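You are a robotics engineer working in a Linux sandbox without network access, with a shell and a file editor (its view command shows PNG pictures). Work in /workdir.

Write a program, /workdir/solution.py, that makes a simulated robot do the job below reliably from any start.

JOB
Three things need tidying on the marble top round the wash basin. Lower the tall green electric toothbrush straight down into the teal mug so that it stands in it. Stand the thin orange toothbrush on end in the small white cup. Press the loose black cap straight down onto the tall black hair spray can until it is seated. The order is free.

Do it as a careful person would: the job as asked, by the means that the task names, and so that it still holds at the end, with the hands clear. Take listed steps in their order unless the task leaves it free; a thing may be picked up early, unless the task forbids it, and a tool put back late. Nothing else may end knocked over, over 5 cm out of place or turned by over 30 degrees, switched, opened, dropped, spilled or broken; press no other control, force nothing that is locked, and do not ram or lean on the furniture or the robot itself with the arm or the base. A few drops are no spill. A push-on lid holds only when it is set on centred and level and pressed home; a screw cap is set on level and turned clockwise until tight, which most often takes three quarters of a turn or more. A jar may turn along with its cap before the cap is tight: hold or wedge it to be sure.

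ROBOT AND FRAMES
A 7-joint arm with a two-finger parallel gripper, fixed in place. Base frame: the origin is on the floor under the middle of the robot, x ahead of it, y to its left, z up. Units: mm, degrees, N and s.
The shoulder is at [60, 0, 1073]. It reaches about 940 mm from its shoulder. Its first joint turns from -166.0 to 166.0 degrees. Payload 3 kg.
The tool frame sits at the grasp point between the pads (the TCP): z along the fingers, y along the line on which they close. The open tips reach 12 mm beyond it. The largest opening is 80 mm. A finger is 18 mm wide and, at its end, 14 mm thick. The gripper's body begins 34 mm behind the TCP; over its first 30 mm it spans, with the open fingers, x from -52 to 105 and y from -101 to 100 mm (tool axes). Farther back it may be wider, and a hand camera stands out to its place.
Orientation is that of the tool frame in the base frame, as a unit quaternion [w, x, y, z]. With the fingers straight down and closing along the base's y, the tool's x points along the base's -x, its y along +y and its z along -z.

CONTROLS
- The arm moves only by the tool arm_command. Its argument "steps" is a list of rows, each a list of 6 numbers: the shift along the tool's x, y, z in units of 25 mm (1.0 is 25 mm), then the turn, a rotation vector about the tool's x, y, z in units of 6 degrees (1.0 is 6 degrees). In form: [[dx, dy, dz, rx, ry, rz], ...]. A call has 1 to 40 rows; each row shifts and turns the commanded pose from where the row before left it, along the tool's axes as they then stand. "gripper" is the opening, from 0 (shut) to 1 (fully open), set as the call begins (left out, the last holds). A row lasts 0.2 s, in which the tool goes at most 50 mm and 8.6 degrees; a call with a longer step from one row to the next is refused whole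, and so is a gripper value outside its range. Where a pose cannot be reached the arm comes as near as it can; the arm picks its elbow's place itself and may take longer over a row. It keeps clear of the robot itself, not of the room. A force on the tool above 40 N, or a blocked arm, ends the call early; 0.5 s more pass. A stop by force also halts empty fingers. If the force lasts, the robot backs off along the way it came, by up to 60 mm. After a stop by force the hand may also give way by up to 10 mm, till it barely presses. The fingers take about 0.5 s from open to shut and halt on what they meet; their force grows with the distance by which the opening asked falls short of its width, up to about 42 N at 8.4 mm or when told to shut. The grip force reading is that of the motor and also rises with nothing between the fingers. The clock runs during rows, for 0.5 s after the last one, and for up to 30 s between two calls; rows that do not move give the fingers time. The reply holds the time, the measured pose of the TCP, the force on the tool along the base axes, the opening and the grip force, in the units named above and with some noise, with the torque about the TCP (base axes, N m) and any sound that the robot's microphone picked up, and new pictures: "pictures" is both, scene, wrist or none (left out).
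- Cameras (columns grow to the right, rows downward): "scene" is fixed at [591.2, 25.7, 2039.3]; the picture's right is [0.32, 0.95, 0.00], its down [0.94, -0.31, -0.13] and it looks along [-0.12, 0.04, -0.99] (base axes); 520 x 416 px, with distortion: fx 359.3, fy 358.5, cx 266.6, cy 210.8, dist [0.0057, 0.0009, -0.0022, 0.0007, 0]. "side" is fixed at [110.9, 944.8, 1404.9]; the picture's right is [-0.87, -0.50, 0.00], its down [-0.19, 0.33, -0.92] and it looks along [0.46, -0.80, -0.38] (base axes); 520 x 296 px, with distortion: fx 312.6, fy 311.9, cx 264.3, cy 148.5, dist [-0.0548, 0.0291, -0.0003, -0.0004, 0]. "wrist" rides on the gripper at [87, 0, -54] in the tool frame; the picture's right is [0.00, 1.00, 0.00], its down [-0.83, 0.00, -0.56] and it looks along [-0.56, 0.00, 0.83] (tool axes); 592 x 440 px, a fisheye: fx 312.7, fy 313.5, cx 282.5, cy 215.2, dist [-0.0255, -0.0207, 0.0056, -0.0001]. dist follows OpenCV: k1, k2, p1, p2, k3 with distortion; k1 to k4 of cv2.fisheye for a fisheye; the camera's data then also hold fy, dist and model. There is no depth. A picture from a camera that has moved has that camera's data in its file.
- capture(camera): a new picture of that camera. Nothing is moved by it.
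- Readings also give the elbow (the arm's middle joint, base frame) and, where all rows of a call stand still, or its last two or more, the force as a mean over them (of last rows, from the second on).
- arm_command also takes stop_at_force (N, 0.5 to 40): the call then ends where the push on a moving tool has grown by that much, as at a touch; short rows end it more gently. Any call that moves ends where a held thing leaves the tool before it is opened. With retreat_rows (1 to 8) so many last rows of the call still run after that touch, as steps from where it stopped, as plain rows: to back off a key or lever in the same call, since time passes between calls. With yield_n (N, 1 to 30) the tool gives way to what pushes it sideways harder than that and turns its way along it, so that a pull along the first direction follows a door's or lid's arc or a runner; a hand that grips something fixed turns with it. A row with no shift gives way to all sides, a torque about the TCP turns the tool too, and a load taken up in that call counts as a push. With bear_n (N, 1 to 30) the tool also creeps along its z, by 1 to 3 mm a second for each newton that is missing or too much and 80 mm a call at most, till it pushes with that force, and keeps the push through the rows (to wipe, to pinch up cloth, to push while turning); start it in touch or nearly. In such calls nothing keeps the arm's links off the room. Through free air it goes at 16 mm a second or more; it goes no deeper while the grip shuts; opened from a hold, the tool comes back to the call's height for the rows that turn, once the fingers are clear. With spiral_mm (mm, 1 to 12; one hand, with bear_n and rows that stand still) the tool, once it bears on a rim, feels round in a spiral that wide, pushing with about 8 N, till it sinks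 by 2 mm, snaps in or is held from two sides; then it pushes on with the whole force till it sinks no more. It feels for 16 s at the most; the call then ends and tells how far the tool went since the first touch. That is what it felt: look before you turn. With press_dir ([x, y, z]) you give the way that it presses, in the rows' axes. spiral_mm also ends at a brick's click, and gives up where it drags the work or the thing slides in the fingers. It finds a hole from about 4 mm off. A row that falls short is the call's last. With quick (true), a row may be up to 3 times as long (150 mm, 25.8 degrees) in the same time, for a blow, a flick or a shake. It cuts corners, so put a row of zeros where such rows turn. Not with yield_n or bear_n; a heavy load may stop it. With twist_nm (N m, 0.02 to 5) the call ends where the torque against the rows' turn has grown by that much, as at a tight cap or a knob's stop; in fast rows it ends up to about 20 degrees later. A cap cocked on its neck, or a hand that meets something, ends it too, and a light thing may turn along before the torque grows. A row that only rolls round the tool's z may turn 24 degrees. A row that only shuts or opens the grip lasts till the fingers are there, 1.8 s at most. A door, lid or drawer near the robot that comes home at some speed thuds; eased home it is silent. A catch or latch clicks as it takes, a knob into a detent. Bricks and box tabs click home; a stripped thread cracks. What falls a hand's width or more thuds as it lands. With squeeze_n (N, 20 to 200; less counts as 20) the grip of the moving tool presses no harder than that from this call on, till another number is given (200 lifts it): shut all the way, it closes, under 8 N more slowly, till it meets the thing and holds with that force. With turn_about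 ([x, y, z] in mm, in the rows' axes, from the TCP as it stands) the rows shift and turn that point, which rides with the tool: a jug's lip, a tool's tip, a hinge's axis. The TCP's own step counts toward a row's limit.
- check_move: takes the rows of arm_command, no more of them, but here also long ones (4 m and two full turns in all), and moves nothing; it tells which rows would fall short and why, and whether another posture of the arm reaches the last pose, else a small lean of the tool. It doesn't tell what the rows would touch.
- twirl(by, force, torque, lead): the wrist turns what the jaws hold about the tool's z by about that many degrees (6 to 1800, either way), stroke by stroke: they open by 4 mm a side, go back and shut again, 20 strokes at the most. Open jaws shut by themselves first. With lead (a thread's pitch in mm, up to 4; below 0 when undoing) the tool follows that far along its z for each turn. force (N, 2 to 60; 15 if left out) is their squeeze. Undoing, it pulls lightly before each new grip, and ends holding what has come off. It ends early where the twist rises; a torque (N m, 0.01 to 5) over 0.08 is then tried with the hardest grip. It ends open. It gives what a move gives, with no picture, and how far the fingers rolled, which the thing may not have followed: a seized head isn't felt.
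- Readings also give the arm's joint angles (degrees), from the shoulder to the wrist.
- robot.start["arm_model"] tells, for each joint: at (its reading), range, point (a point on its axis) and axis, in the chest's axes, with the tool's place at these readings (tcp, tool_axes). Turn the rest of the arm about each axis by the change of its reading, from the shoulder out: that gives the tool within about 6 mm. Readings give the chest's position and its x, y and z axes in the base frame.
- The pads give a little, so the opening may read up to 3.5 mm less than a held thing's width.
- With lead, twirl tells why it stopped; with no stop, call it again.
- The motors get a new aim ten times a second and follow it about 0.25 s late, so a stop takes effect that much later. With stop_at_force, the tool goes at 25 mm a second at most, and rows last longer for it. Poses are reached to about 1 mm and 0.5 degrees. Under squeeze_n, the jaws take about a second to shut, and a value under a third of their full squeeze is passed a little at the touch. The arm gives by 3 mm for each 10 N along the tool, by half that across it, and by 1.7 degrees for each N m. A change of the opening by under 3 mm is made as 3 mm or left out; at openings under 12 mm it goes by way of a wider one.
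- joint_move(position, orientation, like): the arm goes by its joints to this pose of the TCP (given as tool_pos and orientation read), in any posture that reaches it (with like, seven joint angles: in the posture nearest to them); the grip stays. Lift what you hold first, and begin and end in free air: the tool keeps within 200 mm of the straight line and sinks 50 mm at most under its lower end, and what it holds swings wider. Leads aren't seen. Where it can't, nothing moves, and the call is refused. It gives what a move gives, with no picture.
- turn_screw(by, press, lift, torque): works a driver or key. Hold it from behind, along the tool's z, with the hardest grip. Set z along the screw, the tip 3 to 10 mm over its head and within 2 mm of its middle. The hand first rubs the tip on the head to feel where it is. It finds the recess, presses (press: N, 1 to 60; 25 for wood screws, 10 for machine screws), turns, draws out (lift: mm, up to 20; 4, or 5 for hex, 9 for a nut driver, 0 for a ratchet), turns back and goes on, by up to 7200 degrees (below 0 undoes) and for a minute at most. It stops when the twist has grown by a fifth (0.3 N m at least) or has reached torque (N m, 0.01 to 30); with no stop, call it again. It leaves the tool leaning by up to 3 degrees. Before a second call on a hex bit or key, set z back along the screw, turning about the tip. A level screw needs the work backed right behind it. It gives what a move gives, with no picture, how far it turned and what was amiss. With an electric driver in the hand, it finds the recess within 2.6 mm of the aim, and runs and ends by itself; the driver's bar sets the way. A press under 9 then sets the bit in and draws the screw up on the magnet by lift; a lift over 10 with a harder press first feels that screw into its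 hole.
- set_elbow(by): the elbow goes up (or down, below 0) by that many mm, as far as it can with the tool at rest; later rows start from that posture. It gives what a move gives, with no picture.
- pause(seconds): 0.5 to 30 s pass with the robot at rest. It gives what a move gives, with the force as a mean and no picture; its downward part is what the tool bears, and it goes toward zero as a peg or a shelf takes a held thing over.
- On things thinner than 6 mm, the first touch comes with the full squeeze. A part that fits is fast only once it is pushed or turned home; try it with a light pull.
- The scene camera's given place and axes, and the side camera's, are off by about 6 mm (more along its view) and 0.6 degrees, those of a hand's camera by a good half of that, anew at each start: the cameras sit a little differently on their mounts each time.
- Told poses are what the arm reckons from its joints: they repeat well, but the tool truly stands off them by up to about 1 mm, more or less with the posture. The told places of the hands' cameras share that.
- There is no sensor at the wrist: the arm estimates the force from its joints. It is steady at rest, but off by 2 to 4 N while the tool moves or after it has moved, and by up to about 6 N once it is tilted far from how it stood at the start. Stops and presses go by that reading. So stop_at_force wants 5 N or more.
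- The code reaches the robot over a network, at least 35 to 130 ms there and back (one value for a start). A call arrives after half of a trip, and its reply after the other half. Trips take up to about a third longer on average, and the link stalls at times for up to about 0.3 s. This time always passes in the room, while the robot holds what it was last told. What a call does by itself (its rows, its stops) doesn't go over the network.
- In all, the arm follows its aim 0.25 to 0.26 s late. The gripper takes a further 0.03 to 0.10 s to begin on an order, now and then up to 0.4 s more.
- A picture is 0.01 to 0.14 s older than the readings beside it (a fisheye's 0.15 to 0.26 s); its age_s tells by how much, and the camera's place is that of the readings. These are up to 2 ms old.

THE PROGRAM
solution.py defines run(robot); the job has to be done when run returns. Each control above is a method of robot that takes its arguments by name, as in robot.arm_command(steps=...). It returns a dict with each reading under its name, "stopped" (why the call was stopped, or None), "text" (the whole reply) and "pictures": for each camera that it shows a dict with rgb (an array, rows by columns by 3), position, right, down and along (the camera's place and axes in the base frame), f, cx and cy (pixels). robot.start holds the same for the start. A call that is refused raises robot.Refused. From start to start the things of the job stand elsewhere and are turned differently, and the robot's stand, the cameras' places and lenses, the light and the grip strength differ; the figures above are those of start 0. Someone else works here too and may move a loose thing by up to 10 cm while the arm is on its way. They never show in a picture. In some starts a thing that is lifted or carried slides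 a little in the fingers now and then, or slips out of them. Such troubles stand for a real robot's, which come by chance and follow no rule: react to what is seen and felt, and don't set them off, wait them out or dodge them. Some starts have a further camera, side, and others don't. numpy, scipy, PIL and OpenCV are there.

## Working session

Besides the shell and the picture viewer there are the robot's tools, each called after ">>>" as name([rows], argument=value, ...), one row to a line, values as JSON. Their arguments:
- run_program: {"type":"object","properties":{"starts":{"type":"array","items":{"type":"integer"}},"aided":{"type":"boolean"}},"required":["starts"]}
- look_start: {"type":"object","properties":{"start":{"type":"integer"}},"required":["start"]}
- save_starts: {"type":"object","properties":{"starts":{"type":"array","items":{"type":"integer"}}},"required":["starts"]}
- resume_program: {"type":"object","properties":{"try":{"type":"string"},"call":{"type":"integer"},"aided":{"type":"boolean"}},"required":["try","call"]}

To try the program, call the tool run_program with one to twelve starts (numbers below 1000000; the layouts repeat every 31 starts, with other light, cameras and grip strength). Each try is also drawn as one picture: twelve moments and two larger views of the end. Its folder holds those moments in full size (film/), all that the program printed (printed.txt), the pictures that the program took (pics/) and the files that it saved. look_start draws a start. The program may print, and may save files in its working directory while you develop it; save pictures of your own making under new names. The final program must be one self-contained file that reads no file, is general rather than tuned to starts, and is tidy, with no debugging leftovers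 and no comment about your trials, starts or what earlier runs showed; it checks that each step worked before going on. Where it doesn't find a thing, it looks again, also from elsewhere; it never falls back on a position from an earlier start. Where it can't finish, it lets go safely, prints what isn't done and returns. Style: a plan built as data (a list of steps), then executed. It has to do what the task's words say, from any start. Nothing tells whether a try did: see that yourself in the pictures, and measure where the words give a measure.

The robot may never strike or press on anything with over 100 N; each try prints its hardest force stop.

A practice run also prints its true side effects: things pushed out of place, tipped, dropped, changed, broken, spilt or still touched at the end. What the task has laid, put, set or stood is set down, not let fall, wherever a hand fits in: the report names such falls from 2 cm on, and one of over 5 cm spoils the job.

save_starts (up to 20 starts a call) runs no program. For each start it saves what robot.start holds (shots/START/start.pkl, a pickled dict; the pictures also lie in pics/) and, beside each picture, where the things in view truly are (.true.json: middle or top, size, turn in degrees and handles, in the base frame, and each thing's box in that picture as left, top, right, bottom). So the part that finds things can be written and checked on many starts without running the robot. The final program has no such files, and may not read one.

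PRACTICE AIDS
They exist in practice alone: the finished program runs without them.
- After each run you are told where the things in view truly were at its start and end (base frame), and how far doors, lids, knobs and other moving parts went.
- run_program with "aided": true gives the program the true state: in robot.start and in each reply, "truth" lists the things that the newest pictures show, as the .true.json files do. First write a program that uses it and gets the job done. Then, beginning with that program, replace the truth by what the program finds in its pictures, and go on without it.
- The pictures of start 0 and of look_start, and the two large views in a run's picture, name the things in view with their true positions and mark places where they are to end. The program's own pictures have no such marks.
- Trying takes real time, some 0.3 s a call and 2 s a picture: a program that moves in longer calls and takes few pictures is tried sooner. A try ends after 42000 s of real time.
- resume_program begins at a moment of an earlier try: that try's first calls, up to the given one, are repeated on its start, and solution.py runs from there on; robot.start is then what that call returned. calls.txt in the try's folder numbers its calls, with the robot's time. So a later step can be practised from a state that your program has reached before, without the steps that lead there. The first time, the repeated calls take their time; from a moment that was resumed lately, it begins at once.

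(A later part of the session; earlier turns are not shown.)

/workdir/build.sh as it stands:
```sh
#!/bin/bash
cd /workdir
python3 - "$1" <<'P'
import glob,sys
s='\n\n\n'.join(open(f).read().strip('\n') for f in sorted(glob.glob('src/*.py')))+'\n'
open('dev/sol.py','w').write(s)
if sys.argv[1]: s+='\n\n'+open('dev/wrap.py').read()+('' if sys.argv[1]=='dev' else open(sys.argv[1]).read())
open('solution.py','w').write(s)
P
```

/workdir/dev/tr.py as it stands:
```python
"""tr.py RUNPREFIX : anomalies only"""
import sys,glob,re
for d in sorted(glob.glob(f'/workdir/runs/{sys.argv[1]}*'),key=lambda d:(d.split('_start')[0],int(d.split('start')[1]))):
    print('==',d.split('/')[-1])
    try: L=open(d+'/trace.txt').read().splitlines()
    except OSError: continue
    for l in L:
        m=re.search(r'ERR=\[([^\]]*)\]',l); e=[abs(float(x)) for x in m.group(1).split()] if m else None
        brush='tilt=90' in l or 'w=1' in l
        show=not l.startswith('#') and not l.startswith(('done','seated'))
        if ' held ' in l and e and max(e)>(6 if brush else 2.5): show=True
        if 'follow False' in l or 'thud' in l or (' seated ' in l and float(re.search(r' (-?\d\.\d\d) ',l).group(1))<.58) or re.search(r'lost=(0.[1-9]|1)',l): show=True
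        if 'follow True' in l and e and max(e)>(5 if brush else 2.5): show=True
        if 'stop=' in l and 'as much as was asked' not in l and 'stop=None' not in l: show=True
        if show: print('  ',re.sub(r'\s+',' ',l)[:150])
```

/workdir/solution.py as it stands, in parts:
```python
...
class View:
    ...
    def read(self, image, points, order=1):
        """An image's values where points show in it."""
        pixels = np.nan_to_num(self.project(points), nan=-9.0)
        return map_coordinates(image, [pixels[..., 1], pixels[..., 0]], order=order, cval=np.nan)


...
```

```bash
cd /workdir && cat src/50_planner.py; cat dev/x4.py dev/mkdrop.sh dev/wrap.py
```

```text
# ---------------------------------------------------------------- choosing grasps and routes

# How a thing may be held: stations along its axis and slants (angle of the fingers to its axis, whether the
# camera is on the side of its top), each with a penalty; finger openings; the widths that a good grip reads;
# how far it can slide down in the fingers without falling out; and where a fingertip may press on it as it lies.
Holds = namedtuple("Holds", "stations slants openings widths sag presses")
HOLDS = {
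    ELECTRIC: Holds({122: 0, 75: 4, 45: 5},
                    {(80, True): 0, (90, True): 0.5, (105, True): 2, (120, True): 2.5, (135, True): 3,
                     (45, False): 3, (55, False): 2.5, (75, False): 2.5, (90, False): 3, (108, False): 3},
                    (64, 48, 38), (20, 32), 65, (65, 40, 15, 130)),
    BRUSH: Holds({108: 0, 95: 0.2, 120: 0.4, 82: 1, 55: 5, 30: 6},
                 {(70, True): 0, (80, True): 0, (90, True): 0.3, (105, True): 1, (120, True): 2, (135, True): 3,
                  (50, False): 2.5, (70, False): 2, (90, False): 2, (108, False): 2.5},
                 (32, 21), (5, 17), 40, (80, 55, 105, 30, 10, 130, 170)),
    CAP: Holds({25: 0, 15: 4},
               {(22, False): 0, (12, False): 0.3, (28, False): 0.4, (0, False): 0.6, (40, False): 2, (60, False): 3,
                (80, False): 4, (15, True): 2.5, (40, True): 2.5, (65, True): 3, (90, True): 3,
                (118, False): 4, (135, False): 5, (160, False): 5, (150, True): 4, (180, True): 5},
               (78, 64), (34, 50), 15, (20,)),
}
STANDOFF, LIFT, RETREAT = 90.0, 70.0, 70.0

# A pose of the hand at its work, the posture that reaches it, the fingers' opening there and what it costs.
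Option = namedtuple("Option", "pose q opening cost")


def stacked(poses):
    return np.array([pose.pos for pose in poses]), np.array([pose.rot for pose in poses])


def sweeps_of(poses, rise, back):
    """For each pose, the shifts that lead straight up from it and back along the fingers."""
    return np.array([[rise * UP, -back * pose.rot[:, 2]] for pose in poses])


def setting(hold, goal, like):
    """The pose that puts a held thing at the goal, with the hand turned as nearly as can be like the given axes."""
    rot = turn_between(like @ hold.axis, goal.axis) @ like
    return Pose(goal.foot - rot @ hold.foot, rot)


def tightness(clearance):
    return np.where(clearance < 0, np.inf, 3 * np.exp(-np.maximum(clearance, 0) / 7))


def spread(points, apart, count):
    """The first so many of some points that lie well apart from each other."""
    chosen = []
    for point in points:
        if len(chosen) < count and all(np.linalg.norm(point - other) > apart for other in chosen):
            chosen.append(point)
    return chosen


class Planner:
    def __init__(self, chain, vanity, things):
        self.chain, self.vanity, self.things = chain, vanity, things

    def space(self, without=()):
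        return Space(self.vanity, self.chain.shoulder, [t for m, t in self.things.items() if m not in without])

    def posture_cost(self, q, space):
        _, _, points, axes = self.chain.forward(q)
        links = space.room(link_balls(points, axes), own=True)
        folded = ramp(q[:, 5], 125, 155) + ramp(points[:, 3, 2], 1200, 1050)
        return 3 * np.sum(self.chain.strain(q) ** 10, 1) + 3 * folded + tightness(links / 2)

    def reach(self, poses, sweeps, space, near):
        """For each pose the best posture that also follows its sweep (shifts from the pose), and its cost."""
        pos, rot = stacked(poses)
        seeds = np.vstack([near, self.chain.seeds(pos.mean(0))])
        pos, rot, sweeps = (np.repeat(a, len(seeds), 0) for a in (pos, rot, sweeps))
        q, good = self.chain.solve(pos, rot, np.tile(seeds, (len(poses), 1)), 36, 26)
        cost = np.where(good, self.posture_cost(q, space) + np.abs(q - near).max(1) / 250, np.inf)
        for shifts in sweeps.transpose(1, 0, 2):
            moved, good = self.chain.solve(pos + shifts, rot, q, 5, 0)
            good &= np.abs(moved - q).max(1) < 45
            cost += np.where(good, self.posture_cost(moved, space) / 3, np.inf)
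        best = cost.reshape(len(poses), -1).argmin(1) + len(seeds) * np.arange(len(poses))
        return q[best], cost[best]

    @staticmethod
    def hand_cost(poses, opening, shifts, space):
        """How tight the room is for the hand in each pose and on the ways that lead from it."""
        pos, rot = stacked(poses)
        spheres = carried(hand_balls(opening), pos, rot)
        gap = np.where(space.headroom(spheres) < 0, -1.0, space.clearance(spheres))
        for shift, share in itertools.product(shifts.transpose(1, 0, 2), (0.15, 0.35, 0.6, 0.8, 1.0)):
            free = np.flatnonzero(gap >= 0)
            if len(free):
                moved = carried(hand_balls(opening), pos[free] + share * shift[free], rot[free])
                gap[free] = np.minimum(gap[free], space.clearance(moved))
        return tightness(gap)

    def options(self, poses, sweeps, openings, space, near, penalty=0.0):
        """The poses that hand and arm can take and sweep from, the cheapest first."""
        costs = np.array([self.hand_cost(poses, w, sweeps, space) + 0.4 * k for k, w in enumerate(openings)])
        cost = costs.min(0) + penalty
        away = np.array([pose.rot[:2, 2] @ unit((pose.pos - self.chain.shoulder)[:2]) for pose in poses])
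        chosen = [k for k in np.argsort(cost - away)[:14] if np.isfinite(cost[k])]
        if not chosen:
            return []
        q, strain = self.reach([poses[k] for k in chosen], sweeps[chosen], space, near)
        found = [Option(poses[k], q[i], openings[costs[:, k].argmin()], cost[k] + strain[i]) for i, k in enumerate(chosen)]
        return sorted((option for option in found if np.isfinite(option.cost)), key=lambda option: option.cost)

    def off_the_ground(self, poses, opening):
        """Grasps raised until the fingertips are free; the cost is endless where they then miss the thing's middle."""
        pos, rot = stacked(poses)
        fingers = carried(finger_balls(opening), pos, rot)
        rises = np.maximum(1.5 - np.min(self.vanity.height(fingers[..., :3]) - fingers[..., 3], 1), 0)
        depths = np.abs(rot[:, 2]) @ [9, 0, 12] - rises
        return [pose.shifted(rise * UP) for pose, rise in zip(poses, rises)], tightness(5 * (depths - 1))

    @staticmethod
    def grasps(thing):
        """For each hold, the least penalised first: its penalty and the poses round the thing that take it."""
        holds, frame = HOLDS[thing.model], turn_between(UP, thing.axis)
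        if thing.is_lying:
            rolls = bearing(-UP @ frame) + np.array([0, -9, 9]) * (1 if thing.model is BRUSH else 2)
        else:
            rolls = np.arange(0, 360, 12.0)
        for penalty, station, slant in sorted((a + b, s, slant) for s, a in holds.stations.items()
                                              for slant, b in holds.slants.items()):
            poses = [Pose(thing.at(station), frame @ hand_turn(roll, *slant)) for roll in rolls]
            if np.all(thing_distance(BODY_BALLS[:, :3], thing.seen_from(poses[0])) > BODY_BALLS[:, 3]):
                yield penalty, poses

    def places(self, hold, goal, hover, near):
        """Options for bringing a held thing down to the goal from so high above it."""
        level = turn_between(hold.axis, goal.axis)
        poses = [setting(hold, goal, turn(goal.axis * roll) @ level) for roll in np.arange(0, 360, 10.0)]
        space = self.space(without=[hold.model] + ([CAN] if goal.foot[2] > COUNTER + 100 else []))
        return self.options(poses, sweeps_of(poses, hover, RETREAT), HOLDS[hold.model].openings, space, near)

    def transfer(self, thing, goal, hover, near, limit=18.0):
        """The cheapest pick from which the thing can be brought to the goal, with the cost of both, or None."""
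        best, space, openings = None, self.space(without=[thing.model]), HOLDS[thing.model].openings
        for penalty, poses in self.grasps(thing):
            if penalty + 1.5 > limit:
                break
            poses, shallow = self.off_the_ground(poses, openings[0])
            picks = self.options(poses, sweeps_of(poses, LIFT, STANDOFF), openings, space, near, penalty + shallow)
            if picks and picks[0].cost + 0.5 < limit:
                places = self.places(thing.seen_from(picks[0].pose), goal, hover, picks[0].q)
                for pick, place in itertools.product(picks[:5], places[:5]):
                    cost = pick.cost + place.cost + np.abs(pick.q - place.q).max() / 200
                    if cost < limit:
                        limit, best = cost, pick._replace(cost=cost)
        return best

    def rests(self, thing):
        """Places on the open marble for setting a thing down, upright ones first."""
        model, space, spots = thing.model, self.space(without=[thing.model]), self.vanity.spots(15)
        spots = spots[self.vanity.marble_margin(self.vanity.local(spots)) > 35]
        room = space.clearance(np.pad(spots + 120 * UP, ((0, 0), (0, 1)))[:, None])
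        spots = spread(spots[np.argsort(np.linalg.norm(spots - thing.foot, axis=1) / 15 - np.minimum(room, 130))], 70, 4)
        for axis in (UP, *heading(self.vanity.yaw + np.arange(0, 360, 45.0)), -UP):
            height = model.height / 2 if axis[2] else model.rest_height
            for spot in spots if axis[2] == 0 or model is CAP or model is ELECTRIC and axis[2] > 0 else ():
                rest = Thing(model, spot + (height + 3) * UP - axis * model.height / 2, axis)
                ends = self.vanity.local(rest.at(np.array([0.2, 0.8]) * model.height))
                if space.clearance(thing_balls(rest)[None])[0] > 8 and self.vanity.edge_margin(ends).min() > 15:
                    yield rest

    def restage(self, thing, goal, hover, near):
        """A pick and a place on the marble from where the thing is better to take, or None."""
        for rest in self.rests(thing):
            pick = self.transfer(thing, rest, LIFT, near)
            if pick and (thing.foot[2] < COUNTER if rest.tilt > 135 else self.transfer(rest, goal, hover, near, 12)):
                return pick, rest
        return None

    def slides(self, thing):
        """Shifts that are open to a thing where it lies and give the hand room, the likeliest first."""
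        space, model, middle = self.space(without=[thing.model]), thing.model, thing.at(thing.model.height / 2)
        shifts = box(*[np.arange(-286, 287, 13.0)] * 2, [0])
        if thing.is_lying and model is not BRUSH:
            # Anything round rolls from under the fingers, except along its length.
            shifts = np.outer(np.arange(-286, 287, 13.0), thing.axis)
        shifts[:, 2] += self.vanity.height(middle) - self.vanity.height(middle + shifts)
        line = thing.at(np.linspace(0.15, 0.8, 5) * model.height)
        shifts = shifts[self.vanity.edge_margin(self.vanity.local(line + shifts[:, None])).min(1) > 10]
        body = thing_balls(thing)[None]
        least, lowest = min(space.clearance(body)[0] - 0.5, 4), min(space.headroom(body)[0], 0) - 6
        for share in np.linspace(0.1, 1, 10):
            moved = body + np.pad(share * shifts, ((0, 0), (0, 1)))[:, None]
            level = np.abs(self.vanity.height(middle + share * shifts) - self.vanity.height(middle)) < 4
            shifts = shifts[level & (space.clearance(moved) > least) & (space.headroom(moved) > lowest)]
        cost, opening = np.full(len(shifts), np.inf), HOLDS[model].openings[0]
        grasps = [(penalty, pose) for penalty, poses in self.grasps(thing) for pose in poses[::3]]
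        for penalty, pose in grasps[:16] if len(shifts) else ():
            moved, shallow = self.off_the_ground([pose.shifted(shift) for shift in shifts], opening)
            tight = self.hand_cost(moved, opening, sweeps_of(moved, LIFT, STANDOFF), space)
            cost = np.minimum(cost, penalty + shallow + tight)
        order = np.argsort(cost + np.linalg.norm(shifts, axis=1) / 200)
        return spread(shifts[order[np.isfinite(cost[order])]], 30, 12)

    def press(self, points, shift, space, near):
        """The best option, or None, for setting the shut fingertips on one of some points and sliding them so far."""
        ways = box((0, 12, 24, 36, 50), np.arange(0, 360, 20), np.arange(0, 360, 30))
        ways = ways[(ways[:, 0] > 0) | (ways[:, 2] == 0)]
        rots = [hand_turn(azimuth, tilt, False) @ turn(spin * UP) for tilt, azimuth, spin in ways]
        slopes = np.array([rot[2] for rot in rots]).round(3)
        corners, penalty = -np.sign(slopes) * [9, 14, 12], np.abs(slopes) @ [1, 4, 0]
        sweeps = np.array([[STANDOFF * UP, shift, shift + STANDOFF * UP]] * len(rots))
        for point in points:
            poses = [Pose(point - rot @ corner, rot) for rot, corner in zip(rots, corners)]
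            for option in self.options(poses, sweeps, (0,), space, near, penalty):
                return option
        return None

    def drag(self, thing, goal, hover, near, limit):
        """A fingertip's press on a thing and the shift after which it can be taken well, or None."""
        best, space, model = None, self.space(without=[thing.model]), thing.model
        if not thing.is_lying and (model is not CAP or thing.tilt > 90):
            return None
        rise = model.rest_height if thing.is_lying else model.height / 2
        points = thing.at(np.array(HOLDS[model].presses)) + rise * UP
        for shift in self.slides(thing):
            fare = 2 + np.linalg.norm(shift) / 200
            press = fare + 1.5 < limit and self.press(points, shift, space, near)
            after = press and self.transfer(thing.shifted(shift), goal, hover, near, limit - fare - press.cost / 2)
            if after:
                limit, best = fare + press.cost / 2 + after.cost, (press, shift)
        return best

    def vantages(self, hover, q, hold):
        """Poses that have a straight free way to the hover, the nearest first."""
        space, spheres = self.space(), np.vstack([hand_balls(30), thing_balls(hold)])
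        back, side = -unit(hover.rot[:, 2] * [1, 1, 0]), hover.rot[:, 1]
        shifts = box((25, 50, 75, 100, 130, 160), (0, 45, -45, 75, -75, 105, -105), (5, 45)) @ [back, side, UP]
        for shift in sorted(shifts, key=np.linalg.norm):
            pos = hover.pos + np.linspace(0.15, 1, 6)[:, None] * shift
            if space.room(carried(spheres, pos, np.tile(hover.rot, (6, 1, 1)))).min() > 5:
                moved, good = self.chain.solve(pos, hover.rot[None], np.tile(q, (6, 1)), 12, 0)
                if good.all() and np.isfinite(self.posture_cost(moved, space)).all():
                    yield hover.shifted(shift)

    def route(self, start, end, hand, load=None):
        """Postures that lead from start to end through free air, for a hand given as spheres and what it holds."""
        space, hub = self.space(), self.vanity.world([-110, 0, 360])

        def clearances(q):
            pos, rot, points, axes = self.chain.forward(q)
            gaps = [space.room(carried(hand, pos, rot)), space.room(link_balls(points, axes), own=True)]
            if load:
                spheres = carried(thing_balls(load), pos, rot)
                gaps += [space.room(spheres - [0, 0, sag, 0]) for sag in (0, HOLDS[load.model].sag)]
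            return np.array(gaps).T

        def raised(q, ease):
            pose = self.chain.pose(q)
            pos = np.array([pose.pos + rise * UP + share * (hub - pose.pos) for rise, share in shifts])
            return self.chain.solve(pos, pose.rot[None], np.tile(q, (len(pos), 1)), 12 + ease, ease)[0]

        def passable(a, b, margin):
            q = a + np.linspace(0, 1, int(np.abs(b - a).max() / 2) + 2)[:, None] * (b - a)
            leeway = [gaps - 2 + 0.7 * np.abs(q - at).max(1, keepdims=True) for at, gaps in zip(nodes, at_ends)]
            return np.all(clearances(q) > np.minimum(np.min(leeway, 0), margin))

        shifts = [(60, 0), (130, 0), (240, 0), (0, 0.3), (70, 0.4), (140, 0.4), (30, 0.8), (100, 1)]
        nodes = np.vstack([raised(q, ease) for q in (start, end, (start + end) / 2) for ease in (0, 12)])
        nodes = np.vstack([start, end, nodes[np.abs(nodes[:, 2]) < max(abs(start[2]), abs(end[2]), 90) + 15]])
        at_ends, dice = clearances(nodes[:2]), np.random.default_rng(0)
        for margin in (25, 12, 12, 8):
            steps = np.abs(nodes[:, None] - nodes)
            lengths, sound = steps.max(-1) + steps.sum(-1) / 5 + 10, set()
            for _ in range(120):
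                distance, before = dijkstra(lengths, indices=1, return_predecessors=True)
                if not np.isfinite(distance[0]):
                    break
                path = [0]
                while path[-1] != 1:
                    path.append(before[path[-1]])
                for a, b in zip(path, path[1:]):
                    if (a, b) not in sound and not passable(nodes[a], nodes[b], margin):
                        lengths[a, b] = lengths[b, a] = np.inf
                        break
                    sound.add((a, b))
                else:
                    return nodes[path[1:]]
            others = np.clip(nodes + dice.normal(0, 15, nodes.shape), self.chain.low + 5, self.chain.high - 5)
            nodes = np.vstack([nodes, others[np.argsort(-clearances(others).min(1))[:8]]])
        raise Trouble("no free way for the arm")
_let_go, _run0 = Tidier.let_go, _run
def _tipper(self, opening):
    if self.hold.model is BRUSH and not hasattr(self, 'tipped'):
        self.tipped = True; arm = self.arm
        r = np.random.default_rng(int(abs(arm.eye.mount_error).sum() * 1e6))
        foot = self.hold.thing.carried_by(arm.pose).foot
        back = unit(arm.aim.rot[:, 2] * [1, 1, 0]); way = turn(UP * r.uniform(-110, 110)) @ back
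        rot = turn(np.cross(UP, way) * 9)
        arm.glide(Pose(foot + rot @ (arm.aim.pos - foot) + UP, rot @ arm.aim.rot), 3)
        print('FORCED TIP', bearing(way))
    return _let_go(self, opening)
Tidier.let_go = _tipper
PLAN = [(Tidier.survey,), (Tidier.perform, JOBS[0]), (Tidier.perform, JOBS[1]), (Tidier.straighten, JOBS[1]), (Tidier.rise,)]
#!/bin/bash
cd /workdir; sed "s/= WHAT/= $1/; s/SALT/${2:-0}/" dev/drop.tpl > tmp/drop.py; ./build.sh tmp/drop.py
import pickle as _pickle, time as _time
class _Spy:
    def __init__(s, robot):
        s._r, s.start, s.Refused, s.log = robot, robot.start, robot.Refused, []
        s._note('start', {}, robot.start); s.n = 0
    def _note(s, name, kw, o):
        s.log.append((name, kw, o))
    def __getattr__(s, name):
        def call(**kw):
            s.n += 1
            try: o = getattr(s._r, name)(**kw)
            except s.Refused as e:
                print('   #%d REFUSED %s %s' % (s.n, name, e)); raise
            s._note(name, dict(kw, n=s.n), o)
            if o.get('stopped') or o.get('heard'): _say('#%d %s stop=%s heard=%s F=%s at %s w=%s' % (s.n, name, str(o.get('stopped'))[:110], o.get('heard'), o.get('ft_force'), o.get('tool_pos'), o.get('grip_width')))
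            return o
        return call
_TRACE = []
def _say(t): _TRACE.append(t)
_print = print
def print(*a): _print('[#%d]' % SPY.n, *a); _say(' '.join(map(str, a)))
_TN = {ELECTRIC: 'electric toothbrush', BRUSH: 'toothbrush', MUG: 'tooth mug', CUP: 'rinsing cup', CAN: 'hair spray can', CAP: 'hair spray can cap'}
def _err(t):
    if t is None: return 'None'
    c = t.at(t.model.height / 2); s = '%s c=%s tilt=%.0f b=%.0f' % (t.model.name.split()[-1], np.round(c, 1), t.tilt, bearing(t.axis))
    for n, k, o in SPY.log[::-1]:
        if o.get('pictures'):
            for x in o.get('truth') or []:
                if x['name'] == _TN.get(t.model):
                    p = np.array(x.get('centre', x.get('top')), float); d = c - p
                    if 'centre' not in x: d[2] = 0
                    s += ' ERR=%s truetilt=%s' % (np.round(d, 1), x.get('tilt'))
            break
    return s
def _hook(cls, name, after):
    f = getattr(cls, name)
    def g(self, *a, **k):
        r = f(self, *a, **k); after(self, r, *a); return r
    setattr(cls, name, g)
_hook(Tracker, 'best_place', lambda s, r, m, v, *a: _say('#%d  search %s score %.2f %s' % (SPY.n, 'near' if a else 'all', r[1], _err(r[0]))))
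_hook(Tracker, 'follow', lambda s, r, m, v, c: (c or not r) and _say('#%d follow %s %s %s' % (SPY.n, r, _err(s.things.get(m)), np.round(s.sight(m, [v]).judge(s.things[m]), 2) if m in s.things else m.name)))
_hook(Tidier, 'picture', lambda s, v: s.hold and _say('#%d held s=%.1f slant=%.1f w=%.1f lost=%.2f/%d %s' % (SPY.n, -s.hold.thing.foot @ s.hold.thing.axis, angle_between(-s.hold.thing.axis, UP), s.arm.opening, s.hold.lost_share(v), s.hold.pixels.sum(), _err(v.load))))
_hook(Tracker, 'in_seat', lambda s, r, m, v: r[0] and _say('#%d seated %s %.2f %s' % (SPY.n, m.name, r[1], _err(r[0]))))
_hook(Planner, 'transfer', lambda s, r, t, *a: len(a) == 3 and t is s.things.get(t.model) and a[1] != LIFT and _say('#%d transfer %s %s' % (SPY.n, t.model.name, r and 'cost %.1f w%d' % (r.cost, r.opening))))
_hook(Planner, 'drag', lambda s, r, t, *a: _say('#%d drag %s' % (SPY.n, r and r[1])))
_hook(Planner, 'restage', lambda s, r, t, *a: _say('#%d restage %s' % (SPY.n, r and (s.vanity.local(r[1].foot).round(), r[1].axis.round(1)))))
_f = View.__init__
def _vi(s, *a):
    _f(s, *a); s.n = SPY.n
View.__init__ = _vi
_STATE = []
_hook(Tidier, 'picture', lambda s, r: _STATE.append((SPY.n, {m.name: (t.foot, t.axis) for m, t in s.tracker.things.items()}, s.hold and (s.hold.model.name, s.hold.thing.foot, s.hold.thing.axis), s.arm.eye.mount_error.copy(), s.arm.eye.white.copy(), (*s.tracker.vanity.origin[:2], s.tracker.vanity.yaw))))
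_run = globals().get('run')
def run(robot):
    spy = _Spy(robot); t = _time.process_time(); globals()['SPY'] = spy
    try: _run(spy)
    finally:
        _print('cpu %.0f s' % (_time.process_time() - t))
        for n, k, o in spy.log:
            for p in (o.get('pictures') or {}).values():
                p['rgb'] = cv2.imencode('.png', np.asarray(p['rgb'])[:, :, ::-1])[1].tobytes()
        _pickle.dump(spy.log, open('log.pkl', 'wb')); _pickle.dump(_STATE, open('state.pkl', 'wb')); open('trace.txt', 'w').write('\n'.join(_TRACE) + '\n')
```

```bash
cd /workdir && export OMP_NUM_THREADS=1 OPENBLAS_NUM_THREADS=1 && ./build.sh dev/x4.py && python3 -c "import ast;ast.parse(open('solution.py').read())"
```

```text
(no output)
```

>>> run_program(starts=[2,27,35,41], aided=true)

```text
start 2: the program ran to its end; ended at 258 s after 131 calls; force stops 0; side effects: none; picture: runs/024_start2/film.png
truly, at the start (base frame, mm): electric toothbrush middle [673.0, 620.0, 989.0], turned -146.0 degrees; tooth mug top [680.0, 523.0, 884.0], turned 180.0 degrees; toothbrush middle [496.0, 464.0, 889.0], turned 0.0 degrees; rinsing cup top [580.0, 528.0, 884.0], turned 180.0 degrees; hair spray can middle [717.0, -205.0, 979.0], turned 4.0 degrees; rinsing cup middle [580.0, 528.0, 915.0], turned 180.0 degrees; basin tap lever middle [666.0, 145.0, 957.0], turned to -0.0 degrees (shut 0.0, open 28.0)
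truly, at the end (base frame, mm): electric toothbrush middle [680.0, 525.0, 993.0], turned -168.0 degrees; toothbrush middle [566.0, 526.0, 974.0], turned -170.0 degrees; rinsing cup top [578.0, 524.0, 884.0], turned -179.0 degrees; hair spray can middle [717.0, -205.0, 979.0], turned 4.0 degrees; rinsing cup middle [578.0, 524.0, 915.0], turned -179.0 degrees; electric toothbrush button middle [676.0, 541.0, 984.0], slid to -0.0 (shut 0.0, open 2.0); basin tap lever middle [666.0, 145.0, 957.0], turned to -0.0 degrees (shut 0.0, open 28.0); tooth mug middle [680.0, 523.0, 928.0], turned -180.0 degrees
truly, parts that move: basin tap lever turns from 0 (shut) to 28 (open) degrees: -0 at the start, -0 to -0 on the way, -0 at the end; soap dispenser pump slides from 0 (shut) to 14 (open) mm: -0 at the start, -0 to -0 on the way, -0 at the end; shower gel flip cap turns from 0 (shut) to 130 (open) degrees: -0 at the start, -0 to -0 on the way, -0 at the end; shampoo flip cap turns from 0 (shut) to 130 (open) degrees: -0 at the start, -0 to -0 on the way, -0 at the end; shower wall-side door turns from 0 (shut) to 36 (open) degrees: 31 at the start, 31 to 31 on the way, 31 at the end; electric toothbrush button slides from 0 (shut) to 2 (open) mm: -0 at the start, -0 to -0 on the way, -0 at the end; vanity first door turns from 0 (shut) to 88 (open) degrees: 0 at the start, 0 to 0 on the way, 0 at the end; vanity second door turns from 0 (shut) to 88 (open) degrees: 0 at the start, 0 to 0 on the way, 0 at the end
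[#80] FORCED TIP 32.487503027707746
[#131] done: stand the electric toothbrush in the mug
[#131] done: stand the orange toothbrush in the cup
[#131] NOT done: press the cap onto the spray can
cpu 30 s

start 27: the program ran to its end; ended at 321 s after 169 calls; force stops 0; side effects: none; picture: runs/024_start27/film.png
truly, at the start (base frame, mm): electric toothbrush middle [672.0, -57.0, 989.0], turned 87.0 degrees; tooth mug top [846.0, -115.0, 884.0], turned 135.0 degrees; toothbrush middle [763.0, -214.0, 889.0], turned 114.0 degrees; rinsing cup top [779.0, -41.0, 884.0], turned 135.0 degrees; hair spray can middle [380.0, -681.0, 979.0], turned 180.0 degrees
truly, at the end (base frame, mm): electric toothbrush middle [847.0, -115.0, 993.0], turned 107.0 degrees; tooth mug top [846.0, -115.0, 884.0], turned 135.0 degrees; toothbrush middle [772.0, -30.0, 974.0], turned -165.0 degrees; rinsing cup top [779.0, -41.0, 884.0], turned 135.0 degrees; hair spray can middle [380.0, -681.0, 979.0], turned 180.0 degrees; basin tap lever middle [538.0, -404.0, 957.0], turned to -0.0 degrees (shut 0.0, open 28.0); rinsing cup middle [779.0, -41.0, 915.0], turned 135.0 degrees; tooth mug middle [846.0, -115.0, 928.0], turned 135.0 degrees
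truly, parts that move: basin tap lever turns from 0 (shut) to 28 (open) degrees: -0 at the start, -0 to -0 on the way, -0 at the end; soap dispenser pump slides from 0 (shut) to 14 (open) mm: -0 at the start, -0 to -0 on the way, -0 at the end; shower gel flip cap turns from 0 (shut) to 130 (open) degrees: -0 at the start, -0 to -0 on the way, -0 at the end; shampoo flip cap turns from 0 (shut) to 130 (open) degrees: -0 at the start, -0 to -0 on the way, -0 at the end; shower wall-side door turns from 0 (shut) to 36 (open) degrees: 31 at the start, 31 to 31 on the way, 31 at the end; extractor fan switch turns from -7 (shut) to 7 (open) degrees: -7 at the start, -7 to -7 on the way, -7 at the end; water heater switch turns from -7 (shut) to 7 (open) degrees: -7 at the start, -7 to -7 on the way, -7 at the end; bathroom light switch turns from -7 (shut) to 7 (open) degrees: 7 at the start, 7 to 7 on the way, 7 at the end
[#115] FORCED TIP -140.28330840594012
[#169] done: stand the electric toothbrush in the mug
[#169] done: stand the orange toothbrush in the cup
[#169] NOT done: press the cap onto the spray can
cpu 39 s

start 35: the program ran to its end; ended at 323 s after 174 calls; force stops 0; side effects: none; picture: runs/024_start35/film.png
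truly, at the start (base frame, mm): electric toothbrush middle [437.0, 510.0, 989.0], turned -52.0 degrees; tooth mug top [680.0, 539.0, 884.0], turned 180.0 degrees; toothbrush middle [704.0, 414.0, 889.0], turned -135.0 degrees; rinsing cup top [580.0, 544.0, 884.0], turned -180.0 degrees; hair spray can middle [691.0, -151.0, 979.0], turned 62.0 degrees; basin tap lever middle [666.0, 95.0, 957.0], turned to -0.0 degrees (shut 0.0, open 28.0); electric toothbrush button middle [424.0, 500.0, 980.0], slid to -0.0 (shut 0.0, open 2.0)
truly, at the end (base frame, mm): electric toothbrush middle [679.0, 538.0, 993.0], turned -90.0 degrees; tooth mug top [680.0, 539.0, 884.0], turned 180.0 degrees; toothbrush middle [572.0, 542.0, 974.0], turned 180.0 degrees; rinsing cup top [580.0, 544.0, 884.0], turned 180.0 degrees; hair spray can middle [691.0, -151.0, 979.0], turned 62.0 degrees; basin tap lever middle [666.0, 95.0, 957.0], turned to -0.0 degrees (shut 0.0, open 28.0); electric toothbrush button middle [662.0, 538.0, 984.0], slid to -0.0 (shut 0.0, open 2.0); rinsing cup middle [580.0, 544.0, 915.0], turned 180.0 degrees; tooth mug middle [680.0, 539.0, 928.0], turned 180.0 degrees; soap dispenser pump middle [739.0, -43.0, 1057.0], slid to -0.0 (shut 0.0, open 14.0)
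truly, parts that move: basin tap lever turns from 0 (shut) to 28 (open) degrees: -0 at the start, -0 to -0 on the way, -0 at the end; electric toothbrush button slides from 0 (shut) to 2 (open) mm: -0 at the start, -0 to -0 on the way, -0 at the end; shower gel flip cap turns from 0 (shut) to 130 (open) degrees: -0 at the start, -0 to -0 on the way, -0 at the end; soap dispenser pump slides from 0 (shut) to 14 (open) mm: -0 at the start, -0 to -0 on the way, -0 at the end; shampoo flip cap turns from 0 (shut) to 130 (open) degrees: -0 at the start, -0 to -0 on the way, -0 at the end; shower wall-side door turns from 0 (shut) to 36 (open) degrees: 31 at the start, 31 to 31 on the way, 31 at the end
[#72] stand the orange toothbrush in the cup: the orange toothbrush has shifted in the fingers
[#79] FORCED TIP 130.20976150632856
[#112] stand the orange toothbrush in the cup: the orange toothbrush has shifted in the fingers
[#174] done: stand the electric toothbrush in the mug
[#174] done: stand the orange toothbrush in the cup
[#174] NOT done: press the cap onto the spray can
cpu 33 s

start 41: the program ran to its end; ended at 305 s after 156 calls; force stops 0; side effects: none; picture: runs/024_start41/film.png
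truly, at the start (base frame, mm): electric toothbrush middle [470.0, 542.0, 989.0], turned 72.0 degrees; tooth mug top [680.0, 595.0, 884.0], turned 180.0 degrees; toothbrush middle [685.0, 483.0, 889.0], turned -40.0 degrees; rinsing cup top [580.0, 600.0, 884.0], turned 180.0 degrees; hair spray can middle [677.0, -88.0, 979.0], turned -165.0 degrees; basin tap lever middle [666.0, 145.0, 957.0], turned to -0.0 degrees (shut 0.0, open 28.0); soap dispenser pump middle [739.0, 13.0, 1057.0], slid to -0.0 (shut 0.0, open 14.0); shower gel flip cap middle [624.0, -230.0, 1068.0], turned to -0.0 degrees (shut 0.0, open 130.0)
truly, at the end (base frame, mm): electric toothbrush middle [680.0, 593.0, 993.0], turned 34.0 degrees; tooth mug top [680.0, 595.0, 884.0], turned 180.0 degrees; toothbrush middle [570.0, 597.0, 974.0], turned 117.0 degrees; rinsing cup top [580.0, 600.0, 884.0], turned -180.0 degrees; hair spray can middle [677.0, -88.0, 979.0], turned -165.0 degrees; basin tap lever middle [666.0, 145.0, 957.0], turned to -0.0 degrees (shut 0.0, open 28.0); electric toothbrush button middle [689.0, 579.0, 984.0], slid to -0.0 (shut 0.0, open 2.0); rinsing cup middle [580.0, 600.0, 915.0], turned -180.0 degrees; tooth mug middle [680.0, 595.0, 928.0], turned 180.0 degrees; soap dispenser pump middle [739.0, 13.0, 1057.0], slid to -0.0 (shut 0.0, open 14.0)
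truly, parts that move: basin tap lever turns from 0 (shut) to 28 (open) degrees: -0 at the start, -0 to -0 on the way, -0 at the end; soap dispenser pump slides from 0 (shut) to 14 (open) mm: -0 at the start, -0 to -0 on the way, -0 at the end; shower gel flip cap turns from 0 (shut) to 130 (open) degrees: -0 at the start, -0 to -0 on the way, -0 at the end; shampoo flip cap turns from 0 (shut) to 130 (open) degrees: -0 at the start, -0 to -0 on the way, -0 at the end; shower wall-side door turns from 0 (shut) to 36 (open) degrees: 31 at the start, 31 to 31 on the way, 31 at the end; electric toothbrush button slides from 0 (shut) to 2 (open) mm: -0 at the start, -0 to -0 on the way, -0 at the end; vanity first door turns from 0 (shut) to 88 (open) degrees: 0 at the start, 0 to 0 on the way, 0 at the end
[#104] FORCED TIP -89.77230012438251
[#156] done: stand the electric toothbrush in the mug
[#156] done: stand the orange toothbrush in the cup
[#156] NOT done: press the cap onto the spray can
cpu 36 s
```

```bash
cd /workdir && export OMP_NUM_THREADS=1 OPENBLAS_NUM_THREADS=1
cat dev/drop.tpl; python3 dev/tr.py 024 | head -60
```

```text
_WHAT = WHAT
_deliver, _run0 = Tidier.deliver, _run
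def _dropper(self, job):
    if job.item is not _WHAT or hasattr(self, 'dropped'): return _deliver(self, job)
    self.dropped = True; arm = self.arm; hold = self.hold.thing
    r = np.random.default_rng(int(abs(self.arm.eye.mount_error).sum() * 1e6) + SALT)
    place = self.planner.places(hold, self.tracker.goal(job.item), job.hover, arm.q)[0]
    if job.item is CAP:
        for _ in range(60):
            now = hold.carried_by(arm.pose); c = now.at(20) + r.uniform(0, 0.5) * (place.pose.pos - now.at(20)) + r.uniform(0, 60) * UP + heading(r.uniform(0, 360)) * r.uniform(0, 40)
            axis = turn(heading(r.uniform(0, 360)) * r.uniform(35, 125)) @ UP
            try:
                opts = self.planner.places(hold, Thing(CAP, c - 20 * axis, axis), 30, arm.q)
                if opts: self.travel(opts[0].pose, opts[0].q); break
            except Trouble: pass
    else:
        end = self.vantage(job, place.pose.shifted(job.hover * UP), place.q)
        q = arm.chain.solve(end.pos[None], end.rot[None], place.q[None], 20, 0)[0][0]
        path = np.vstack([arm.q, self.planner.route(arm.q, q, hand_balls(arm.opening), hold)])
        u = r.uniform(0, len(path) - 1); k = int(u)
        arm.swing([*path[1:k + 1], path[k] + (u - k) * (path[k + 1] - path[k])])
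    print('FORCED DROP at', self.tracker.vanity.local(hold.carried_by(arm.pose).at(job.item.height / 2)).round())
    arm.grip(arm.opening + (25 if job.item is not BRUSH else 14)); arm.glide(arm.aim.backed(15)); arm.grip(0, squeeze_n=job.squeeze)
    self.picture()
    return _deliver(self, job)
Tidier.deliver = _dropper
JOBS = tuple(j for j in JOBS if j.item is _WHAT or _WHAT is BRUSH and j.item is ELECTRIC)
PLAN = [(Tidier.survey,), *((Tidier.perform, j) for j in JOBS), (Tidier.rise,)]
== 024_start2
   #62 follow True toothbrush c=[495.6 463.8 885. ] tilt=90 b=0 ERR=[-77.4 -6.2 -4. ] truetilt=0 [0.03 0.98]
   #64 follow True toothbrush c=[495.7 463.7 885. ] tilt=90 b=0 ERR=[-77.3 -6.3 -4. ] truetilt=0 [0.03 0.69]
   #68 held s=94.4 slant=90.5 w=12.2 lost=0.00/12311 toothbrush c=[495.1 463.8 955.2] tilt=90 b=0 ERR=[-77.9 -1.2 -3.8] truetilt=0
   #72 held s=94.4 slant=90.5 w=12.2 lost=0.00/12311 toothbrush c=[ 473.6 455.3 1093.9] tilt=0 b=-48 ERR=[ 3.6 -1.7 -78.1] truetilt=90
   #74 held s=94.4 slant=90.5 w=12.2 lost=0.00/12311 toothbrush c=[ 579. 526.8 1089.3] tilt=0 b=130 ERR=[ 4. -2.2 -78.7] truetilt=90
   #76 held s=94.4 slant=90.5 w=12.2 lost=0.00/12311 toothbrush c=[ 579.6 526.7 1049.9] tilt=0 b=119 ERR=[ 4.6 -2.3 -78.1] truetilt=90
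   FORCED TIP 32.487503027707746
   #99 follow True toothbrush c=[603.8 535.8 969.5] tilt=22 b=14 ERR=[3.8 1.8 3.5] truetilt=60 [0.13 0.56]
   NOT done: press the cap onto the spray can
== 024_start27
   #107 held s=108.8 slant=80.1 w=12.2 lost=0.24/3948 toothbrush c=[ 650.8 -52.7 1093.8] tilt=0 b=-155 ERR=[ 0.8 -1.7 5.8] truetilt=91
   #109 held s=108.8 slant=80.1 w=12.2 lost=0.22/3948 toothbrush c=[ 780.3 -42.5 1087.9] tilt=0 b=37 ERR=[ 1.3 -1.5 4.9] truetilt=90
   #111 held s=108.8 slant=80.1 w=12.2 lost=0.25/3948 toothbrush c=[ 780.4 -42.8 1049.7] tilt=0 b=37 ERR=[ 1.4 -1.8 5.7] truetilt=90
   FORCED TIP -140.28330840594012
   #136 follow True toothbrush c=[755.6 -55.9 966.3] tilt=29 b=-149 ERR=[ 1.6 -5.9 0.3] truetilt=90 [0.63 0.52]
   #138 follow True toothbrush c=[755. -55.4 967. ] tilt=29 b=-150 ERR=[ 1. -5.4 1. ] truetilt=90 [0.57 0.54]
   #140 follow True toothbrush c=[755. -55.4 967. ] tilt=29 b=-150 ERR=[ 1. -5.4 1. ] truetilt=90 [0.39 0.34]
   #144 held s=108.3 slant=70.2 w=13.1 lost=0.10/4358 toothbrush c=[ 754.7 -55.2 1036.2] tilt=29 b=-150 ERR=[ 1.7 -6.2 0.2] truetilt=85
   #147 held s=108.3 slant=70.2 w=13.1 lost=0.10/4358 toothbrush c=[ 667.2 -71.6 1093.9] tilt=0 b=50 ERR=[ 3.2 -4.6 0.9] truetilt=90
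   #149 held s=108.3 slant=70.2 w=13.1 lost=0.10/4358 toothbrush c=[ 780.2 -41.5 1089.9] tilt=0 b=62 ERR=[ 3.2 -4.5 0.9] truetilt=90
   #151 held s=108.3 slant=70.2 w=13.1 lost=0.10/4358 toothbrush c=[ 780.1 -41.5 1051.2] tilt=0 b=62 ERR=[ 3.1 -4.5 1.2] truetilt=90
   NOT done: press the cap onto the spray can
== 024_start35
   #71 held s=108.0 slant=69.9 w=12.2 lost=0.44/3255 toothbrush c=[ 504.8 468.7 1094.3] tilt=0 b=-130 ERR=[-1.2 -0.3 3.3] truetilt=95
   stand the orange toothbrush in the cup: the orange toothbrush has shifted in the fingers
   #73 held s=108.0 slant=69.9 w=12.2 lost=0.44/3255 toothbrush c=[ 504.8 468.6 1094.2] tilt=0 b=-130 ERR=[-1.2 -0.4 4.2] truetilt=95
   FORCED TIP 130.20976150632856
   #111 held s=108.3 slant=70.2 w=12.2 lost=0.43/3207 toothbrush c=[ 505.7 468.3 1093.8] tilt=0 b=39 ERR=[-0.3 0.3 3.8] truetilt=94
   stand the orange toothbrush in the cup: the orange toothbrush has shifted in the fingers
   #113 held s=108.3 slant=70.2 w=12.2 lost=0.43/3207 toothbrush c=[ 505.7 468.3 1093.8] tilt=0 b=39 ERR=[-0.3 0.3 3.8] truetilt=94
   #154 held s=107.9 slant=70.0 w=12.2 lost=0.20/3288 toothbrush c=[ 580.1 542.9 1088.7] tilt=0 b=106 ERR=[ 2.1 -0.1 3.7] truetilt=92
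   #156 held s=107.9 slant=70.0 w=12.2 lost=0.22/3288 toothbrush c=[ 580.1 542.5 1050.2] tilt=0 b=108 ERR=[1.1 0.5 4.2] truetilt=92
   NOT done: press the cap onto the spray can
== 024_start41
   FORCED TIP -89.77230012438251
   #124 follow True toothbrush c=[560.7 580.2 965.5] tilt=31 b=-135 ERR=[3.7 2.2 3.5] truetilt=121 [0.89 0.52]
   #126 follow True toothbrush c=[560.7 580. 966.6] tilt=31 b=-135 ERR=[3.7 2. 4.6] truetilt=121 [0.82 0.54]
   #128 follow True toothbrush c=[560.7 580. 966.6] tilt=31 b=-135 ERR=[3.7 2. 4.6] truetilt=121 [0.56 0.31]
   NOT done: press the cap onto the spray can
```

```bash
cd /workdir && export OMP_NUM_THREADS=1 OPENBLAS_NUM_THREADS=1 && sed -n 1,200p runs/024_start2/trace.txt | awk -F'#' '{split($2,a," "); if (a[1]>=55 && a[1]<=110 || $2=="") print}' | cut -c1-190; python3 dev/show.py 024_start2 58-82; cat dev/show.py | head -40
```

```text
#56  search all score 0.85 mug c=[678.8 522.7 927.5] tilt=0 b=0 ERR=[-1.2 -0.3 -0.5] truetilt=0
#56 seated electric toothbrush 1.05 toothbrush c=[677.5 523.4 992.2] tilt=4 b=35 ERR=[-2.5 -1.6 -0.8] truetilt=0
#56 transfer orange toothbrush cost 3.1 w32
#60 follow True toothbrush c=[495.6 463.8 885. ] tilt=90 b=0 ERR=[-0.4 -0.2 -4. ] truetilt=0 [0.99 1.  ]
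#62 follow True toothbrush c=[495.6 463.8 885. ] tilt=90 b=0 ERR=[-77.4  -6.2  -4. ] truetilt=0 [0.03 0.98]
#64 follow True toothbrush c=[495.7 463.7 885. ] tilt=90 b=0 ERR=[-77.3  -6.3  -4. ] truetilt=0 [0.03 0.69]
#68 held s=94.4 slant=90.5 w=12.2 lost=0.00/12311 toothbrush c=[495.1 463.8 955.2] tilt=90 b=0 ERR=[-77.9  -1.2  -3.8] truetilt=0
#72 held s=94.4 slant=90.5 w=12.2 lost=0.00/12311 toothbrush c=[ 473.6  455.3 1093.9] tilt=0 b=-48 ERR=[  3.6  -1.7 -78.1] truetilt=90
#72 follow True cup c=[579.7 527.8 915. ] tilt=0 b=0 ERR=[-0.3 -0.2  0. ] truetilt=None ERR=[-0.3 -0.2  0. ] truetilt=0 [0.79 0.74]
#74 held s=94.4 slant=90.5 w=12.2 lost=0.00/12311 toothbrush c=[ 579.   526.8 1089.3] tilt=0 b=130 ERR=[  4.   -2.2 -78.7] truetilt=90
#74  search near score 0.19 cup c=[628.7 581.6 915. ] tilt=0 b=0 ERR=[48.7 53.6  0. ] truetilt=None ERR=[48.7 53.6  0. ] truetilt=0
#74 follow True cup c=[579.7 527.8 915. ] tilt=0 b=0 ERR=[-0.3 -0.2  0. ] truetilt=None ERR=[-0.3 -0.2  0. ] truetilt=0 [0.13 0.05]
#76 held s=94.4 slant=90.5 w=12.2 lost=0.00/12311 toothbrush c=[ 579.6  526.7 1049.9] tilt=0 b=119 ERR=[  4.6  -2.3 -78.1] truetilt=90
#76  search near score 0.20 cup c=[595.1 455.2 915. ] tilt=0 b=0 ERR=[ 15.1 -72.8   0. ] truetilt=None ERR=[ 15.1 -72.8   0. ] truetilt=0
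#76 follow True cup c=[579.7 527.8 915. ] tilt=0 b=0 ERR=[-0.3 -0.2  0. ] truetilt=None ERR=[-0.3 -0.2  0. ] truetilt=0 [0. 0.]
FORCED TIP 32.487503027707746
#95  search all score 0.74 cup c=[577.  524.4 915. ] tilt=0 b=0 ERR=[-1.   0.4  0. ] truetilt=None ERR=[-1.   0.4  0. ] truetilt=0
#95 seated orange toothbrush 0.73 toothbrush c=[603.4 535.2 970.8] tilt=19 b=10 ERR=[3.4 1.2 4.8] truetilt=60
#95 transfer orange toothbrush cost 0.8 w32
#99 follow True toothbrush c=[603.8 535.8 969.5] tilt=22 b=14 ERR=[3.8 1.8 3.5] truetilt=60 [0.13 0.56]
#101 follow True toothbrush c=[601.9 534.9 965.6] tilt=30 b=23 ERR=[ 1.9  0.9 -0.4] truetilt=60 [0.61 0.56]
#103 follow True toothbrush c=[601.2 534.8 964.9] tilt=30 b=23 ERR=[ 1.2  0.8 -1.1] truetilt=60 [0.49 0.35]
#107 held s=109.7 slant=70.5 w=15.3 lost=0.01/3013 toothbrush c=[ 601.1  534.4 1035. ] tilt=30 b=23 ERR=[ 1.1  1.4 -1. ] truetilt=60
#110 held s=109.7 slant=70.5 w=15.3 lost=0.03/3013 toothbrush c=[ 493.9  442.5 1094.1] tilt=0 b=15 ERR=[ 1.9  1.5 -0.9] truetilt=90
#110 follow True cup c=[577.2 524.1 915. ] tilt=0 b=0 ERR=[-0.8  0.1  0. ] truetilt=None ERR=[-0.8  0.1  0. ] truetilt=0 [0.86 0.93]
done: stand the electric toothbrush in the mug
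done: stand the orange toothbrush in the cup
NOT done: press the cap onto the spray can
024_start2 [60, 62, 64, 66, 68, 72, 74, 76]
import sys,pickle; sys.path.insert(0,'/workdir/dev')
from data import *
BYNAME={m.name:m for m in NEEDED+BYSTANDERS}
def load_run(d):
    log=loadlog('/workdir/runs/'+d);S={s[0]:s for s in pickle.load(open(f'/workdir/runs/{d}/state.pkl','rb'))}
    eye=Eye();last=S[max(S)];eye.mount_error,eye.white=last[3],last[4]
    V={v.n:v for v in views_of(log,eye)}
    for n,v in V.items():
        v.things={};v.hold=None
        if n in S:
            v.things={BYNAME[k]:Thing(BYNAME[k],*x) for k,x in S[n][1].items()}
            if S[n][2]: v.hold=Thing(BYNAME[S[n][2][0]],*S[n][2][1:]);v.load=v.hold.carried_by(v.tool)
    return log,V,Vanity(*last[5])
if __name__=='__main__':
    args=[a for a in sys.argv[1:] if a!='-r'];ims=[]
    for run,spec in zip(args[::2],args[1::2]+[None]):
        log,V,van=load_run(run)
        if not spec: print(list(V));sys.exit()
        ns=[n for a in spec.split(',') for n in V if int(a.split('-')[0])<=n<=int(a.split('-')[-1])];print(run,ns)
        for n in ns[:12]:
            v=V[n];im=draw(v,[] if '-r' in sys.argv else [t for m,t in v.things.items() if m in NEEDED])
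            if v.load and '-r' not in sys.argv: draw(v,[v.load],im=im,col=(255,0,255))
            cv2.putText(im,run.split('start')[1]+':'+str(n),(5,25),0,.8,(255,60,60),2);ims.append(im)
    im=grid(ims,min(len(ims),2 if len(ims)==4 else 3 if len(ims)<10 else 4));k=min(1,1500/im.shape[1]);save('/workdir/tmp/a.png',cv2.resize(im,None,fx=k,fy=k,interpolation=cv2.INTER_AREA))
```

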